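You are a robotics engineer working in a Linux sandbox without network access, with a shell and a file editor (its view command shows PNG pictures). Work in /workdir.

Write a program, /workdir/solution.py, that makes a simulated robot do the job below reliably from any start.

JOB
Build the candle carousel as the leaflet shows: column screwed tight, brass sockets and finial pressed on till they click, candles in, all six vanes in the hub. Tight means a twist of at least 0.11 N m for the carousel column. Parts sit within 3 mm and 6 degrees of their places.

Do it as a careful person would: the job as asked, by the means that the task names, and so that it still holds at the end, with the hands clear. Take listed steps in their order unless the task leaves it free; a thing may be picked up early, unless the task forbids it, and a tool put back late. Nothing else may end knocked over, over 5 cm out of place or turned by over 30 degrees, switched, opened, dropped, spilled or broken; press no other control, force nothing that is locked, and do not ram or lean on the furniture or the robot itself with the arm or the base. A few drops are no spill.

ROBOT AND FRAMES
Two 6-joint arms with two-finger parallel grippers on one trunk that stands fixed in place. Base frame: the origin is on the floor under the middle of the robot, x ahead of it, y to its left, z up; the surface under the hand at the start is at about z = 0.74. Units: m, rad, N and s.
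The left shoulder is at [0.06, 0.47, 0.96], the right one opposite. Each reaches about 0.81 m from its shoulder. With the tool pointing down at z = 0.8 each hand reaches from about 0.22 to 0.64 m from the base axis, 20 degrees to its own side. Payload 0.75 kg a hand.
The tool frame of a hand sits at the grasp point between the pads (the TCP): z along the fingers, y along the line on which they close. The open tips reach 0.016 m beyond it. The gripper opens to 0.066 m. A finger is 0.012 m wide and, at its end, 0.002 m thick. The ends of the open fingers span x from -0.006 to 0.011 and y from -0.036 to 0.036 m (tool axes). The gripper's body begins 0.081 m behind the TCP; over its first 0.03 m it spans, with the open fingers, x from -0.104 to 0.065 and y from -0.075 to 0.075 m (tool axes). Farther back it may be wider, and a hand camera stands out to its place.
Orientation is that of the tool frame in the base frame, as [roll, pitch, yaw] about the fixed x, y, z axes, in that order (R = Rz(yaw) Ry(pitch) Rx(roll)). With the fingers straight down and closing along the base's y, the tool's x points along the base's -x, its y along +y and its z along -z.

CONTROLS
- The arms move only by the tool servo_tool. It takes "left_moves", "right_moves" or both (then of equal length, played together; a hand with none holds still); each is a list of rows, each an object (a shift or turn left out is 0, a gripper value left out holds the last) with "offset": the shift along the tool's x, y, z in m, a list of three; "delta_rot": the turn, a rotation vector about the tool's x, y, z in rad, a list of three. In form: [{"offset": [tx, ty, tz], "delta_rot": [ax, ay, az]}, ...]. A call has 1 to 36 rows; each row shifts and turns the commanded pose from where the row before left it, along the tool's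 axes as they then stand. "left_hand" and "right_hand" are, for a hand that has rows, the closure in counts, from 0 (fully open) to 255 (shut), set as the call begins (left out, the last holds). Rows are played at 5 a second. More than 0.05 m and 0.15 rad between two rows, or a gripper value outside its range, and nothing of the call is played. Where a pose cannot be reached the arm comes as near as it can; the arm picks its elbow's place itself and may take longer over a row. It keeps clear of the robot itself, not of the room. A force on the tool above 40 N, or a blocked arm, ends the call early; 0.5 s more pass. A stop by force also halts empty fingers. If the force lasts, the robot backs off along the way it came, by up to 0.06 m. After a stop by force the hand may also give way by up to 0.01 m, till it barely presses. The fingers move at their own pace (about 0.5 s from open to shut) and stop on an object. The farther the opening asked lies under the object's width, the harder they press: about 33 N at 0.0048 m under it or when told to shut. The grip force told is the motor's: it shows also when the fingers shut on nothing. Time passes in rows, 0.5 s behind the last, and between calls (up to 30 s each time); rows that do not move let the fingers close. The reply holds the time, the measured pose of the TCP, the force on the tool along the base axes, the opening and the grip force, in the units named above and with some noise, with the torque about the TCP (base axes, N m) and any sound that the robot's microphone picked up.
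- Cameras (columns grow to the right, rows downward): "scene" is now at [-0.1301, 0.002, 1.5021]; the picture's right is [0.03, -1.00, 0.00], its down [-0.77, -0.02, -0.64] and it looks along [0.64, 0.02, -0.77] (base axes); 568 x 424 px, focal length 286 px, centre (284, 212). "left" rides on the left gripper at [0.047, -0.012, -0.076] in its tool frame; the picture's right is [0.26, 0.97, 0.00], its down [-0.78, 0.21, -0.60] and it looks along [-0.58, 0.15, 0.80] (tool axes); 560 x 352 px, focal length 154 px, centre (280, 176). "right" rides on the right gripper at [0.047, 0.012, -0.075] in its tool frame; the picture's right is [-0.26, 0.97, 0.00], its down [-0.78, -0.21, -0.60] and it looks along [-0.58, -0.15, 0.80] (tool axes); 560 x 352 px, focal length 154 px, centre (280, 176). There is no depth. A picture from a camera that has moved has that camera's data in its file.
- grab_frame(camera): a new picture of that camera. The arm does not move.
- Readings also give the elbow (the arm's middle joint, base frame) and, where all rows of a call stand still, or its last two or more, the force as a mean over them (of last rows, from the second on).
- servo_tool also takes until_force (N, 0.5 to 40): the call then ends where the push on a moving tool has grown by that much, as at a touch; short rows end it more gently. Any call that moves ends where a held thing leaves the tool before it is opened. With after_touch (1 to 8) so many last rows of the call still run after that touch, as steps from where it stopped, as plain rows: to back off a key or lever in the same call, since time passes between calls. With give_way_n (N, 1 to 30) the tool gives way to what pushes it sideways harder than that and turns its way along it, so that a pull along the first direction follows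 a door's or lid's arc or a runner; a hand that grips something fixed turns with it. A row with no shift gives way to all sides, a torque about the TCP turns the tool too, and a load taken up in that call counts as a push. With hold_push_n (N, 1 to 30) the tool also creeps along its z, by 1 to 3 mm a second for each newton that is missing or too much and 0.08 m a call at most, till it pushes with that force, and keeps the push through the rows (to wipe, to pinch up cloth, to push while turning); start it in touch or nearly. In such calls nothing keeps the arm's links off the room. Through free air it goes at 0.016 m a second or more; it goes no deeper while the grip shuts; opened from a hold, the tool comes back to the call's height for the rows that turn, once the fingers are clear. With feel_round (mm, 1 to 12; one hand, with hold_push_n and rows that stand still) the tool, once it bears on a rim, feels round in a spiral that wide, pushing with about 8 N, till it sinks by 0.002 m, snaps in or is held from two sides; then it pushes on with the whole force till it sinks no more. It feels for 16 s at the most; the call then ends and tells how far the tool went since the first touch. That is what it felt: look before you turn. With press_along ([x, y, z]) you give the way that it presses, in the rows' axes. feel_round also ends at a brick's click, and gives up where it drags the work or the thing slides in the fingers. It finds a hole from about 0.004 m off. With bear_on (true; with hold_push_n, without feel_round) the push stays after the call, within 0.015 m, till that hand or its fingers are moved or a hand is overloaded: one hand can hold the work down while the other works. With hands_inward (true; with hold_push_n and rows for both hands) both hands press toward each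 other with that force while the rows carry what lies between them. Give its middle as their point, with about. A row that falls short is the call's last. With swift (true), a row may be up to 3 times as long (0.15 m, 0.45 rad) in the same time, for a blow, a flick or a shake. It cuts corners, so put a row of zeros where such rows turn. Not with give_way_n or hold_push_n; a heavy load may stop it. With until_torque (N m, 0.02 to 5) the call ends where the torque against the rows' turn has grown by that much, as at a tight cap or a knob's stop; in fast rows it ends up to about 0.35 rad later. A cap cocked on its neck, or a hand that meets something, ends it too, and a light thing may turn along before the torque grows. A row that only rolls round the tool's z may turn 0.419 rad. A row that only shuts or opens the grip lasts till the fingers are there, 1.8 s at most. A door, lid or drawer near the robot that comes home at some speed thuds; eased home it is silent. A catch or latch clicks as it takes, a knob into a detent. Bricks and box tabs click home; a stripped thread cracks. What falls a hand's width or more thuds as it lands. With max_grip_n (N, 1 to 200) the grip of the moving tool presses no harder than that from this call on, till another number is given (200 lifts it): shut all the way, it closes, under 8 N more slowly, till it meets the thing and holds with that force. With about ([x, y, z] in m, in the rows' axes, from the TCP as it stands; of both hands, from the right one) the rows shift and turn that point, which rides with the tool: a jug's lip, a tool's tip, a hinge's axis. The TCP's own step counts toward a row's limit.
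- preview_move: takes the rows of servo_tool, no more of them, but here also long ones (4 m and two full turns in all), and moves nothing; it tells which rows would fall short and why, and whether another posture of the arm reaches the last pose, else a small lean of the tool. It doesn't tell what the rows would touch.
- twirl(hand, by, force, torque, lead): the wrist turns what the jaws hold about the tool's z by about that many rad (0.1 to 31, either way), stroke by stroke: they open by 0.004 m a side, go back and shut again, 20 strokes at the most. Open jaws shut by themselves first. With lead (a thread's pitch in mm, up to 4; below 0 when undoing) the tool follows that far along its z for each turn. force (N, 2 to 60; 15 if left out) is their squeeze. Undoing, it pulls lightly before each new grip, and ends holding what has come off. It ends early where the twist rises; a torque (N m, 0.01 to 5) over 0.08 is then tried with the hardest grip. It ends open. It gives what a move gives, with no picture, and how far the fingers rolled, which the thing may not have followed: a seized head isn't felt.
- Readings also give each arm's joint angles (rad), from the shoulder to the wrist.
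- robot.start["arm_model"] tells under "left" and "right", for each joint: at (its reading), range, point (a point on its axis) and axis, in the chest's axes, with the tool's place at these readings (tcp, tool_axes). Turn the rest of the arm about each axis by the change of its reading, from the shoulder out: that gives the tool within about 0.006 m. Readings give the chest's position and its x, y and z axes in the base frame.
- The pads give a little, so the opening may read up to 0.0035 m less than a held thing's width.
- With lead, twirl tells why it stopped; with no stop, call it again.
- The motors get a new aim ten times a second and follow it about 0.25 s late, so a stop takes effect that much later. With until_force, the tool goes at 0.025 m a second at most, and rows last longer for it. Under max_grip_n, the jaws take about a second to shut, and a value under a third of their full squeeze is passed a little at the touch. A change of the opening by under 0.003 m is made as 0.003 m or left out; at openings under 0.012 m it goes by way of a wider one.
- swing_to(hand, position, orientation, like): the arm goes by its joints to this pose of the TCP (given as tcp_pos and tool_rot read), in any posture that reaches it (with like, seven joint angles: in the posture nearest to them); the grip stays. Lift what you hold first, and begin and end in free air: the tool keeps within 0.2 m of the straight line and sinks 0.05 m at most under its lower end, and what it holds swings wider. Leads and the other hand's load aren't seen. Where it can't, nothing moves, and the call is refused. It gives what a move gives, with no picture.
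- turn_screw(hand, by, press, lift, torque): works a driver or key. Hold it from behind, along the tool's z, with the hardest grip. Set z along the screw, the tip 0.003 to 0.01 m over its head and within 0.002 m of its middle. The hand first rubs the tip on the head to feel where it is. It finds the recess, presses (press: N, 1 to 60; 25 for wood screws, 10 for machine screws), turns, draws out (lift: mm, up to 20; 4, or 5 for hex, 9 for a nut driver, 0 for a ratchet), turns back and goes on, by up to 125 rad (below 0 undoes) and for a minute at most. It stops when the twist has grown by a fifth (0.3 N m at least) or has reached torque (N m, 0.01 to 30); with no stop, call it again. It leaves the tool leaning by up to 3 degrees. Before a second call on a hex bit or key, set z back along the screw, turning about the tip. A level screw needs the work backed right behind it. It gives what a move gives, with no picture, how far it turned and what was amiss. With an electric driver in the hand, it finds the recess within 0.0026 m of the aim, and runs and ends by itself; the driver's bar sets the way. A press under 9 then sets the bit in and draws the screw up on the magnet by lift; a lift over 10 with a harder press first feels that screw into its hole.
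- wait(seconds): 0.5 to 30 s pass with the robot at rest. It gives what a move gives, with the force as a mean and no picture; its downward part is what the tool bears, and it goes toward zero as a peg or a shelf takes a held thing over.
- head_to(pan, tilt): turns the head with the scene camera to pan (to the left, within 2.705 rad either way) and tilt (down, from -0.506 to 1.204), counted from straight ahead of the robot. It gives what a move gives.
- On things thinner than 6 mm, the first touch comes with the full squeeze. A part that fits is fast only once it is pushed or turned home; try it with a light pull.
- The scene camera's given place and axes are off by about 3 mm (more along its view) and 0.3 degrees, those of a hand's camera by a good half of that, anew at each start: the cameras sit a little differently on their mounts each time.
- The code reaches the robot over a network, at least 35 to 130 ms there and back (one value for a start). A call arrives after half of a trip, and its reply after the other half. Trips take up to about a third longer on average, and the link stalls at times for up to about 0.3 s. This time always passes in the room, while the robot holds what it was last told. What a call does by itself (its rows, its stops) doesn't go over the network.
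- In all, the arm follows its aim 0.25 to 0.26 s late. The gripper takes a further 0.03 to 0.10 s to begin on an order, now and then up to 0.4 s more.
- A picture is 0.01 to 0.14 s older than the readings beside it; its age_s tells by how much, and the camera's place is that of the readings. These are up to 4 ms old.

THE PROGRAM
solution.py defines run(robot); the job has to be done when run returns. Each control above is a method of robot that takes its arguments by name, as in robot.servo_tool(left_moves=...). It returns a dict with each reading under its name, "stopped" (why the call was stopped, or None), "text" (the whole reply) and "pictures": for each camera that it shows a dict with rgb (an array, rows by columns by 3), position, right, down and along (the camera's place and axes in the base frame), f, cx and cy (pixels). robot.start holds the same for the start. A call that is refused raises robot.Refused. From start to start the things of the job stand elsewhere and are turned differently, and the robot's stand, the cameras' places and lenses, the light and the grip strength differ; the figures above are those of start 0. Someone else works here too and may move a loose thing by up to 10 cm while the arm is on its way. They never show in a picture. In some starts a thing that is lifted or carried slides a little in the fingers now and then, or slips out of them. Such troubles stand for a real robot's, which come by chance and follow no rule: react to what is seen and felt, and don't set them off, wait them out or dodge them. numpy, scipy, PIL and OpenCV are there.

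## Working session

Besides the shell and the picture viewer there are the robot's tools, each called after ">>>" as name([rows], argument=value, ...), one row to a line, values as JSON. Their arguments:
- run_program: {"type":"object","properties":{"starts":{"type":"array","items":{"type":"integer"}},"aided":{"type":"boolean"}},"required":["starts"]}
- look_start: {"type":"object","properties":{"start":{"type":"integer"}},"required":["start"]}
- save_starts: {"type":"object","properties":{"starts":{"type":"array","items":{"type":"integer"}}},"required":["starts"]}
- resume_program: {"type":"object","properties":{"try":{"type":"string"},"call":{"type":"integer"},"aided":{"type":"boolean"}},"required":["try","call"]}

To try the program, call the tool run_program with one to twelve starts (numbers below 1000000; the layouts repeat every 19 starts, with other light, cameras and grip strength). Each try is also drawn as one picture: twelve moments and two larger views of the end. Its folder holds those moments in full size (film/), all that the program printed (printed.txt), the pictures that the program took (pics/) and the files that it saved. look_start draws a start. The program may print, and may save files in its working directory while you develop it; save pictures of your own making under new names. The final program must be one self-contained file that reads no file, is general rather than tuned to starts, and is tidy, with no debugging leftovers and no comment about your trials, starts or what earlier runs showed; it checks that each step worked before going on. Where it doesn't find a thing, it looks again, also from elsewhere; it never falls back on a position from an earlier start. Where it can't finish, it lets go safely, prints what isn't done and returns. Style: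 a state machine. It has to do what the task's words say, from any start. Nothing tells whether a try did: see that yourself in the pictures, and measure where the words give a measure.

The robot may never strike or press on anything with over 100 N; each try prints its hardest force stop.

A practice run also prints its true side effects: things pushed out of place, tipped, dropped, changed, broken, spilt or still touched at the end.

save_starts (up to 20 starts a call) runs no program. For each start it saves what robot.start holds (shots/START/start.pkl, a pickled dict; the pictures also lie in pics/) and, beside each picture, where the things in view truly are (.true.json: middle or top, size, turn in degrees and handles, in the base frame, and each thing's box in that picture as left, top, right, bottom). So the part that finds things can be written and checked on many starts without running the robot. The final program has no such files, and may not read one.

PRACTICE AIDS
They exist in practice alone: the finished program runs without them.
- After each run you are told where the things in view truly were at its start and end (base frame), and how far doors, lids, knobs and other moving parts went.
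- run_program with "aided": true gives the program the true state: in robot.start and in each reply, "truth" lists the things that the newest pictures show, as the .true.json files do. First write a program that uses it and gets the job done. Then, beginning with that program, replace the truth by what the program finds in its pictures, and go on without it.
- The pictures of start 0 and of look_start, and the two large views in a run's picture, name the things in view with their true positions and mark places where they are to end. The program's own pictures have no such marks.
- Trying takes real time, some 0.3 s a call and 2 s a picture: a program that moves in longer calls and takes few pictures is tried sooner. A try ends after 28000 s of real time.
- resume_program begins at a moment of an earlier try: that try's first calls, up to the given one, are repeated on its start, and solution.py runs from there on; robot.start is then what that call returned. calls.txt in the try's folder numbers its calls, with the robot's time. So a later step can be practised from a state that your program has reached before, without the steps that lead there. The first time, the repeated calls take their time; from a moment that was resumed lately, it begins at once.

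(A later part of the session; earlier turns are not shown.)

>>> run_program(starts=[21,24], aided=true)

```text
start 21: the program crashed; ended at 570 s after 323 calls; force stops 0; side effects: none; picture: runs/042_start21/film.png
truly, at the start (base frame, m): carousel foot middle [0.503, 0.044, 0.766], turned -90.0 degrees; chime candle middle [0.342, -0.285, 0.79], turned -90.0 degrees; chime candle middle [0.412, -0.285, 0.79], turned -90.0 degrees; chime candle middle [0.482, -0.285, 0.79], turned -90.0 degrees; chime candle middle [0.552, -0.286, 0.79], turned -90.0 degrees; fan hub middle [0.327, -0.056, 0.761], turned -5.0 degrees; fan vane middle [0.441, 0.498, 0.746], turned -10.0 degrees; fan vane middle [0.364, 0.29, 0.764], turned 0.0 degrees; fan vane middle [0.303, 0.138, 0.753], turned -37.0 degrees; fan vane middle [0.337, 0.418, 0.753], turned -154.0 degrees; fan vane middle [0.519, 0.289, 0.764], turned 0.0 degrees; fan vane middle [0.519, 0.214, 0.764], turned 0.0 degrees; carousel column middle [0.592, -0.082, 0.764], turned 150.0 degrees; candle socket middle [0.656, -0.231, 0.753], turned -114.0 degrees; candle socket middle [0.293, -0.129, 0.763], turned 177.0 degrees; candle socket middle [0.328, -0.184, 0.763], turned -109.0 degrees
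truly, at the end (base frame, m): carousel foot middle [0.503, 0.044, 0.766], turned -90.0 degrees; chime candle middle [0.342, -0.285, 0.79], turned -90.0 degrees; chime candle middle [0.412, -0.285, 0.79], turned -90.0 degrees; chime candle middle [0.482, -0.285, 0.79], turned -90.0 degrees; chime candle middle [0.552, -0.286, 0.79], turned -90.0 degrees; fan hub middle [0.327, -0.056, 0.761], turned -5.0 degrees; fan vane middle [0.441, 0.498, 0.746], turned -10.0 degrees; fan vane middle [0.364, 0.29, 0.764], turned 0.0 degrees; fan vane middle [0.303, 0.138, 0.753], turned -37.0 degrees; fan vane middle [0.337, 0.418, 0.753], turned -154.0 degrees; fan vane middle [0.519, 0.289, 0.764], turned 0.0 degrees; fan vane middle [0.519, 0.214, 0.764], turned 0.0 degrees; carousel column middle [0.592, -0.082, 0.764], turned 150.0 degrees; candle socket middle [0.656, -0.231, 0.753], turned -114.0 degrees; candle socket middle [0.293, -0.129, 0.763], turned 177.0 degrees; candle socket middle [0.328, -0.184, 0.763], turned -109.0 degrees
Traceback (most recent call last):
  File "solution.py", line 15, in run
    go('nudge',x,n)
    ~~^^^^^^^^^^^^^
  File "solution.py", line 8, in go
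    q0=arm.q; arm.steer(q0+x,n,2); out.append((tag,n,x*1e3,(arm.q-q0)*1e3,q0))
              ~~~~~~~~~^^^^^^^^^^
  File "/workdir/dev/lib.py", line 1004, in steer
    self.send(self.rows(np.linspace(before, aim, steps + 1)[1:]) + [{'offset': [0, 0, 0]}] * rest)
              ~~~~~~~~~^^^^^^^^^^^^^^^^^^^^^^^^^^^^^^^^^^^^^^^^^
  File "/workdir/dev/lib.py", line 887, in rows
    raise Trouble('a pose is out of reach')
lib.Trouble: a pose is out of reach

start 24: the program crashed; ended at 559 s after 313 calls; force stops 0; side effects: none; picture: runs/042_start24/film.png
truly, at the start (base frame, m): carousel foot middle [0.553, 0.03, 0.766], turned -90.0 degrees; chime candle middle [0.393, -0.3, 0.79], turned -90.0 degrees; chime candle middle [0.463, -0.3, 0.79], turned -90.0 degrees; chime candle middle [0.533, -0.3, 0.79], turned -90.0 degrees; chime candle middle [0.603, -0.3, 0.79], turned -90.0 degrees; fan hub middle [0.517, -0.219, 0.761], turned 114.0 degrees; fan vane middle [0.413, 0.35, 0.764], turned 0.0 degrees; fan vane middle [0.413, 0.275, 0.764], turned 0.0 degrees; fan vane middle [0.358, 0.176, 0.756], turned 15.0 degrees; fan vane middle [0.565, 0.427, 0.75], turned -177.0 degrees; fan vane middle [0.412, 0.46, 0.746], turned 141.0 degrees; fan vane middle [0.568, 0.2, 0.764], turned 0.0 degrees; carousel column middle [0.34, -0.17, 0.762], turned 84.0 degrees; candle socket middle [0.307, 0.059, 0.753], turned -150.0 degrees; candle socket middle [0.657, -0.377, 0.753], turned 171.0 degrees; candle socket middle [0.559, -0.132, 0.763], turned -15.0 degrees
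truly, at the end (base frame, m): carousel foot middle [0.553, 0.03, 0.766], turned -90.0 degrees; chime candle middle [0.393, -0.3, 0.79], turned -90.0 degrees; chime candle middle [0.463, -0.3, 0.79], turned -90.0 degrees; chime candle middle [0.533, -0.3, 0.79], turned -90.0 degrees; chime candle middle [0.603, -0.3, 0.79], turned -90.0 degrees; fan hub middle [0.517, -0.219, 0.761], turned 114.0 degrees; fan vane middle [0.413, 0.35, 0.764], turned 0.0 degrees; fan vane middle [0.413, 0.275, 0.764], turned 0.0 degrees; fan vane middle [0.358, 0.176, 0.756], turned 15.0 degrees; fan vane middle [0.565, 0.427, 0.75], turned -177.0 degrees; fan vane middle [0.412, 0.46, 0.746], turned 141.0 degrees; fan vane middle [0.568, 0.2, 0.764], turned 0.0 degrees; carousel column middle [0.34, -0.17, 0.762], turned 84.0 degrees; candle socket middle [0.307, 0.059, 0.753], turned -150.0 degrees; candle socket middle [0.657, -0.377, 0.753], turned 171.0 degrees; candle socket middle [0.559, -0.132, 0.763], turned -15.0 degrees
Traceback (most recent call last):
  File "solution.py", line 16, in run
    x=mid.copy(); x[1]=.008; x[2]+=rng.choice([-.004,0,.004]); go('sink',x,n)
                                                               ~~^^^^^^^^^^^^
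  File "solution.py", line 8, in go
    q0=arm.q; arm.steer(q0+x,n,2); out.append((tag,n,x*1e3,(arm.q-q0)*1e3,q0))
              ~~~~~~~~~^^^^^^^^^^
  File "/workdir/dev/lib.py", line 1004, in steer
    self.send(self.rows(np.linspace(before, aim, steps + 1)[1:]) + [{'offset': [0, 0, 0]}] * rest)
              ~~~~~~~~~^^^^^^^^^^^^^^^^^^^^^^^^^^^^^^^^^^^^^^^^^
  File "/workdir/dev/lib.py", line 887, in rows
    raise Trouble('a pose is out of reach')
lib.Trouble: a pose is out of reach
```

```bash
cd /workdir/dev; wc -l m*.py
```

```text
   210 m1_kin.py
   179 m2_cal.py
   275 m3_shape.py
    44 m4_world.py
   112 m5_parts.py
   219 m6_arm.py
   156 m7_way.py
   319 m8_find.py
   222 m9_plan.py
   196 ma_bench.py
   534 mb_job.py
    12 mk6.py
     9 mkcal.py
  2487 total
```

```bash
cd /workdir/dev; cat m0*.py m1_kin.py m2_cal.py 2>/dev/null
```

```text
"""Builds the candle carousel: column, sockets, candles, hub, vanes, finial."""
import collections
import contextlib
import copy
import functools
import itertools

import cv2
import numpy as np
from scipy import ndimage
from scipy.sparse import csgraph
from scipy.spatial import ConvexHull, cKDTree
from scipy.spatial.transform import Rotation

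# ---------------------------------------------------------------- geometry

EX, EY, EZ = np.eye(3)
HANDS = ('left', 'right')


def unit(v):
    v = np.asarray(v, float)
    return v / np.maximum(np.linalg.norm(v, axis=-1, keepdims=True), 1e-12)


def norm(v):
    return np.linalg.norm(v, axis=-1)


def wrap(angle, period=2 * np.pi):
    return (angle + period / 2) % period - period / 2


def turn(axis, angle):
    """Homogeneous turn about coordinate axis 0, 1 or 2; the angle may be an array."""
    angle = np.asarray(angle, float)
    T = np.zeros(angle.shape + (4, 4))
    i, j = (axis + 1) % 3, (axis + 2) % 3
    T[..., axis, axis] = T[..., 3, 3] = 1
    T[..., i, i] = T[..., j, j] = np.cos(angle)
    T[..., j, i] = np.sin(angle)
    T[..., i, j] = -np.sin(angle)
    return T


def shift(x, y=None, z=None):
    p = np.asarray(x, float) if y is None else np.stack(np.broadcast_arrays(x, y, z), -1)
    T = np.zeros(p.shape[:-1] + (4, 4)) + np.eye(4)
    T[..., :3, 3] = p
    return T


def pose(position, rotvec=(0, 0, 0)):
    T = shift(position)
    T[..., :3, :3] = Rotation.from_rotvec(rotvec).as_matrix()
    return T


def rotvec(T):
    return Rotation.from_matrix(T[..., :3, :3]).as_rotvec()


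def inv(T):
    out = np.zeros_like(T)
    out[..., :3, :3] = np.swapaxes(T[..., :3, :3], -1, -2)
    out[..., :3, 3] = -np.einsum('...ij,...j->...i', out[..., :3, :3], T[..., :3, 3])
    out[..., 3, 3] = 1
    return out


def apply(T, points):
    """Points (n, 3) or one point under one pose or a stack of poses."""
    points = np.asarray(points, float)
    if points.ndim == 1:
        return T[..., :3, :3] @ points + T[..., :3, 3]
    return points @ np.swapaxes(T[..., :3, :3], -1, -2) + T[..., None, :3, 3]


def turned(T, vector, centre=None):
    """T turned by a base-frame rotation vector about a point (its own origin by default)."""
    centre = T[:3, 3] if centre is None else np.asarray(centre)
    return pose(centre, vector) @ shift(-centre) @ T


def arc(a, b):
    """The least rotation vector that takes direction a to direction b."""
    axis = np.cross(a, b)
    if norm(axis) < 1e-9 and np.dot(a, b) < 0:
        axis = np.cross(a, EX if abs(a[0]) < 0.9 else EY) * 1e-9
    return unit(axis) * np.arctan2(norm(axis), np.dot(a, b))


def angle_between(a, b):
    return np.arccos(np.clip(np.sum(unit(a) * unit(b), -1), -1, 1))


def blend(A, B, s):
    return pose(A[:3, 3] + s * (B[:3, 3] - A[:3, 3]), s * rotvec(B @ inv(A))) @ shift(-A[:3, 3]) @ A


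def laid(down):
    """The turn about the origin that makes a direction (or each of several) point down."""
    return turn(1, np.arccos(np.clip(-down[..., 2], -1, 1))) @ turn(2, -np.arctan2(down[..., 1], down[..., 0]))


def levelled(T, height):
    return shift(T[0, 3], T[1, 3], height) @ turn(2, np.arctan2(T[1, 0], T[0, 0]))


def alike(T, reference, order):
    """T spun about its z axis toward a reference pose, by whole parts of a turn, or freely if order is 0."""
    M = inv(T) @ reference
    spin = np.arctan2(M[1, 0] - M[0, 1], M[0, 0] + M[1, 1])
    return T @ turn(2, spin - wrap(spin, 2 * np.pi / order) if order else spin)


def hand_pose(position, azimuth=0.0, lean=0.0, roll=0.0):
    """Fingers down, leaning to point toward the azimuth, the camera trailing when roll is 0."""
    return shift(position) @ turn(2, azimuth) @ turn(1, np.pi - np.asarray(lean)) @ turn(2, roll)


# -------------------------------------------------------------- kinematics

class Chain:
    """One arm's links, with the errors of its readings (joint zeros, sag, camera seat)."""

    UPPER = np.array([0.05955, 0.0, 0.3])
    FORE, HAND = 0.3, 0.2
    LOW = np.array([-3.0, -1.75, 0.30, -2.98, -1.78, -2.98])
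    HIGH = np.array([3.0, 1.20, 2.95, 2.98, 2.14, 2.98])
    SPREAD = np.array([.03, .03, .03, .08, .05, .05] + [.002] * 3 + [.004] * 3 + [.008] * 3)

    def __init__(self, hand, start):
        self.side = 1 if hand == 'right' else -1
        self.shoulder = np.array(start['chest position']) + start['arm_model'][hand]['point'][1]
        self.seat = inv(read_pose(start, hand)) @ camera_pose(start['pictures'][hand])
        self.error = np.zeros(len(self.SPREAD))

    def frames(self, q):
        """Elbow, wrist and tool frames for joint angles (..., 6)."""
        q = np.moveaxis(np.asarray(q, float), -1, 0)
        s = self.side
        elbow = shift(self.shoulder) @ turn(2, s * q[0]) @ turn(1, q[1]) @ shift(self.UPPER)
        wrist = elbow @ turn(1, q[2] - np.pi / 2) @ shift(self.FORE, 0, 0) @ turn(0, s * q[3])
        tool = wrist @ turn(1, q[4]) @ turn(0, s * q[5]) @ turn(1, np.pi / 2) @ shift(0, 0, self.HAND)
        return elbow, wrist, tool

    def forward(self, q):
        return self.frames(q)[2]

    def inverse(self, T, flip=1):
        """Joint angles with the wrist bent the way that flip says; NaN out of reach."""
        d = T[..., :3, 3] - self.HAND * T[..., :3, 2] - self.shoulder
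        azimuth, upper = np.arctan2(d[..., 1], d[..., 0]), norm(self.UPPER)
        crank = np.arctan2(self.UPPER[0], self.UPPER[2])
        c = (norm(d) ** 2 - upper ** 2 - self.FORE ** 2) / (2 * upper * self.FORE)
        bend = np.arccos(np.where(abs(c) <= 1, c, np.nan))
        lift = np.arctan2(norm(d[..., :2]), d[..., 2]) \
            - np.arctan2(self.FORE * np.sin(bend), upper + self.FORE * np.cos(bend))
        M = inv(turn(2, azimuth) @ turn(1, lift + bend - np.pi / 2)) @ T @ turn(1, -np.pi / 2)
        pitch = flip * np.arccos(np.clip(M[..., 0, 0], -1, 1))
        twist = np.arctan2(flip * M[..., 1, 0], -flip * M[..., 2, 0])
        N = inv(turn(0, twist) @ turn(1, pitch)) @ M
        roll = np.arctan2(N[..., 2, 1], N[..., 1, 1])
        s = self.side
        return np.stack([s * azimuth, lift - crank, bend + crank, s * twist, pitch, s * roll], -1)

    def inverse_near(self, T, q):
        options = np.stack([self.inverse(T, 1), self.inverse(T, -1)])
        options[..., [3, 5]] = q[[3, 5]] + wrap(options[..., [3, 5]] - q[[3, 5]])
        return options[int(abs(options[1, 3] - q[3]) < abs(options[0, 3] - q[3]))]

    def offsets(self, q, error=None):
        """True joint angles less their readings."""
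        e = self.error if error is None else error
        q = np.asarray(q, float)
        fore = np.sin(q[..., 1] + q[..., 2])
        hand = np.sin(q[..., 1] + q[..., 2]) * np.cos(q[..., 4]) \
            + np.cos(q[..., 1] + q[..., 2]) * np.sin(q[..., 4]) * np.cos(q[..., 3])
        out = np.zeros(q.shape) + e[:6]
        out[..., 1] += e[12] * (np.sin(q[..., 1] + 0.2) + fore - 1.5)
        out[..., 2] += e[13] * (fore + 0.4 * hand - 1.1)
        out[..., 4] += e[14] * hand
        return out

    def correction(self, q, error=None):
        """Takes a pose as it is read at joint readings q to the true one."""
        return self.forward(q + self.offsets(q, error)) @ inv(self.forward(q))

    def true_camera(self, T, q, error=None):
        e = self.error if error is None else error
        return self.correction(q, e) @ T @ pose(e[6:9], e[9:12])

    def allowed(self, q_true, margin=0.0):
        q = q_true - self.offsets(np.nan_to_num(q_true))
        return np.all((q >= self.LOW + margin) & (q <= self.HIGH - margin), -1)


def read_pose(reply, hand):
    return pose(reply[hand + '_tcp_pos'], Rotation.from_euler('xyz', reply[hand + '_tool_rot']).as_rotvec())


def read_joints(reply, hand):
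    return np.array(reply[hand + '_joint angles'])[[0, 1, 3, 4, 5, 6]]


def camera_pose(picture):
    axes = np.array([picture['right'], picture['down'], picture['along']]).T
    return pose(picture['position'], Rotation.from_matrix(axes).as_rotvec())


# ------------------------------------------------------------------- views

class View:
    """A picture with its camera's read pose, and the true pose once that is known."""

    def __init__(self, camera, picture, joints=None, opening=0.0):
        self.camera, self.joints, self.opening = camera, joints, opening
        self.rgb = np.ascontiguousarray(picture['rgb'])
        self.f, self.centre = picture['f'], np.array([picture['cx'], picture['cy']]) - 0.5
        self.read = camera_pose(picture)
        self.T = self.read
        self.near = np.full(self.rgb.shape[:2], np.inf, np.float32)
        self.hiders, self.cache = [], {}

    @property
    def eye(self):
        return self.T[:3, 3]

    def project(self, points):
        """Pixels and depths of base-frame points (..., 3)."""
        p = (np.asarray(points) - self.eye) @ self.T[:3, :3]
        return p[..., :2] / np.maximum(p[..., 2:], 1e-3) * self.f + self.centre, p[..., 2]

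    def rays(self, pixels):
        p = (np.asarray(pixels, float) - self.centre) / self.f
        return np.concatenate([p, np.ones(p.shape[:-1] + (1,))], -1) @ self.T[:3, :3].T

    def on_level(self, pixels, z):
        d = self.rays(pixels)
        return self.eye + d * ((z - self.eye[2]) / np.minimum(d[..., 2], -1e-6))[..., None]

    def sees(self, pixels, depth):
        h, w = self.near.shape
        u, v = np.rint(np.moveaxis(np.clip(pixels, -9, 9999), -1, 0)).astype(int)
        inside = (depth > 0.015) & (u >= 2) & (u < w - 2) & (v >= 2) & (v < h - 2)
        return inside & (depth < self.near[np.clip(v, 0, h - 1), np.clip(u, 0, w - 1)])


def sample(image, pixels):
    """Bilinear values of a float32 image at pixels (..., 2)."""
    flat = np.clip(pixels, -9, 9999).reshape(-1, 2).astype(np.float32)
    count = len(flat)
    if not count:
        return np.zeros(pixels.shape[:-1] + image.shape[2:], np.float32)
    grid = np.pad(flat, ((0, -count % 256), (0, 0))).reshape(-1, 256, 2)
    out = cv2.remap(image, grid, None, cv2.INTER_LINEAR, borderMode=cv2.BORDER_REPLICATE)
    return out.reshape((-1,) + image.shape[2:])[:count].reshape(pixels.shape[:-1] + image.shape[2:])


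# ------------------------------------------------------------- calibration

def features(view):
    grey = cv2.cvtColor(view.rgb, cv2.COLOR_RGB2GRAY)
    grey = cv2.resize(grey, None, fx=1.5, fy=1.5, interpolation=cv2.INTER_CUBIC)
    mask = cv2.erode(np.isinf(view.near).astype(np.uint8), np.ones((9, 9), np.uint8))
    mask = cv2.resize(mask, grey.shape[::-1], interpolation=cv2.INTER_NEAREST)
    keys, marks = cv2.SIFT_create(1200, contrastThreshold=0.012).detectAndCompute(grey, mask)
    if marks is None:
        return np.zeros((0, 2)), np.zeros((0, 128), np.float32)
    pixels = (np.array([k.pt for k in keys]) + 0.25) / 1.5 - 0.5
    return pixels, np.sqrt(marks / marks.sum(1, keepdims=True))


def feature_tracks(views):
    """Spots seen in several views, as rows of (view, track, u, v)."""
    found = [features(v) for v in views]
    first = np.cumsum([0] + [len(f[0]) for f in found])
    root = np.arange(first[-1])

    def find(k):
        while root[k] != k:
            root[k] = k = root[root[k]]
        return k

    for i, j in itertools.combinations(range(len(views)), 2):
        (pi, mi), (pj, mj) = found[i], found[j]
        if min(len(pi), len(pj)) < 20 or views[i].T[:3, 2] @ views[j].T[:3, 2] < 0.5:
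            continue
        score = mi @ mj.T
        best, two = score.argmax(1), np.partition(score, -2, axis=1)[:, -2:]
        a = np.flatnonzero((1 - two[:, 1] < 0.6 * (1 - two[:, 0])) & (score.argmax(0)[best] == np.arange(len(best))))
        b = best[a]
        if len(a) < 12:
            continue
        xi, xj = (pi[a] - views[i].centre) / views[i].f, (pj[b] - views[j].centre) / views[j].f
        _, good = cv2.findEssentialMat(xi, xj, np.eye(3), cv2.RANSAC, 0.999, 0.006)
        if good is not None and good.sum() >= 10:
            for k in np.flatnonzero(good):
                root[find(first[i] + a[k])] = find(first[j] + b[k])
    groups = {}
    for i, (pixels, _) in enumerate(found):
        for k, pixel in enumerate(pixels):
            groups.setdefault(find(first[i] + k), []).append((i, *pixel))
    tracks = [g for g in groups.values() if len({row[0] for row in g}) >= max(3, 0.9 * len(g))]
    return np.array([(i, n, u, v) for n, g in enumerate(tracks) for i, u, v in g]).reshape(-1, 4)


class Rig:
    """Both arms and the head camera, calibrated against each other on what they see."""

    SPREAD = np.concatenate([Chain.SPREAD, Chain.SPREAD, [.003, .003, .005, .005, .005, .005]])

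    def __init__(self, start):
        self.chain = {hand: Chain(hand, start) for hand in HANDS}
        self.head_error = np.zeros(6)
        self.information = np.diag(self.SPREAD ** -2)

    def true_camera(self, view, errors=None):
        errors = self.errors() if errors is None else errors
        n = len(Chain.SPREAD)
        if view.camera == 'scene':
            return view.read @ pose(errors[-6:-3], errors[-3:])
        k = HANDS.index(view.camera)
        return self.chain[view.camera].true_camera(view.read, view.joints, errors[k * n:k * n + n])

    def errors(self):
        return np.concatenate([self.chain[hand].error for hand in HANDS] + [self.head_error])

    def adopt(self, errors, views):
        n = len(Chain.SPREAD)
        self.chain['left'].error, self.chain['right'].error, self.head_error = np.split(errors, [n, 2 * n])
        for view in views:
            view.T = self.true_camera(view)

    def rates(self, views):
        """How each view's eye shifts and turns with each of the errors."""
        errors = self.errors()
        T = np.array([self.true_camera(view) for view in views])
        moved = np.array([[self.true_camera(view, errors + 1e-5 * e) for e in np.eye(len(errors))] for view in views])
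        shifts = moved[..., :3, 3] - T[:, None, :3, 3]
        return shifts / 1e-5, rotvec((moved @ inv(T)[:, None]).reshape(-1, 4, 4)).reshape(shifts.shape) / 1e-5

    def calibrate(self, views):
        """Bundle adjustment of the reading errors on spots that several views share."""
        rows = feature_tracks(views)
        cam, spot, pixel = rows[:, 0].astype(int), rows[:, 1].astype(int), rows[:, 2:]
        f = np.array([v.f for v in views])[cam, None]
        slope = (pixel - np.array([v.centre for v in views])[cam]) / f
        spread, errors, count = self.SPREAD, self.errors(), spot.max() + 1
        weight = np.ones(len(cam))

        def per_spot(values):
            out = np.zeros((count,) + values.shape[1:])
            np.add.at(out, spot, values)
            return out

        for step in range(24):
            T = np.array([view.T for view in views])
            if step % 4 == 0:
                d_eye, d_turn = self.rates(views)
            R, eye = T[cam, :3, :3], T[cam, :3, 3]
            if step < 12:
                ray = unit(np.einsum('nij,nj->ni', R, np.c_[slope, np.ones(len(cam))]))
                across = (np.eye(3) - ray[:, :, None] * ray[:, None, :]) * weight[:, None, None]
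                normal = per_spot(across) + 1e-9 * np.eye(3)
                X = np.linalg.solve(normal, per_spot(across @ eye[..., None]))[..., 0]
                wide = np.linalg.eigvalsh(normal)[:, 0] > 0.004 * per_spot(weight)
            arm = X[spot] - eye
            local = np.einsum('nji,nj->ni', R, arm)
            depth = np.maximum(local[:, 2:], 0.02)
            miss = (local[:, :2] / depth - slope) * f
            scale = max(0.45, 12 * 0.75 ** step)
            weight = (wide[spot] & (local[:, 2] > 0.05)) / (1 + (norm(miss) / scale) ** 2) ** (1 if step < 14 else 1.5) + 1e-9
            J = np.concatenate([np.eye(2) + np.zeros((len(cam), 1, 1)), -(local[:, :2] / depth)[..., None]], 2)
            JX = (J * (f / depth)[..., None]) @ np.swapaxes(R, 1, 2)
            JE = np.cross(JX, arm[:, None]) @ np.swapaxes(d_turn[cam], 1, 2) - JX @ np.swapaxes(d_eye[cam], 1, 2)
            w = (weight / (2 * scale) ** 2)[:, None, None]
            XT = np.swapaxes(JX, 1, 2) * w
            V = np.linalg.inv(per_spot(XT @ JX) + 10 * np.eye(3))
            W, g = per_spot(XT @ JE), per_spot(XT @ miss[..., None])
            flat, flat_w = JE.reshape(-1, len(errors)), (JE * w).reshape(-1, len(errors))
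            H = flat_w.T @ flat - W.reshape(-1, len(errors)).T @ (V @ W).reshape(-1, len(errors)) + np.diag(spread ** -2)
            b = flat_w.T @ miss.ravel() - W.reshape(-1, len(errors)).T @ (V @ g).ravel() + errors / spread ** 2
            change = -np.linalg.solve(H, b)
            errors = errors + change
            X = X - (V @ (g + W @ change[:, None]))[..., 0]
            self.adopt(errors, views)
        self.information = H
```

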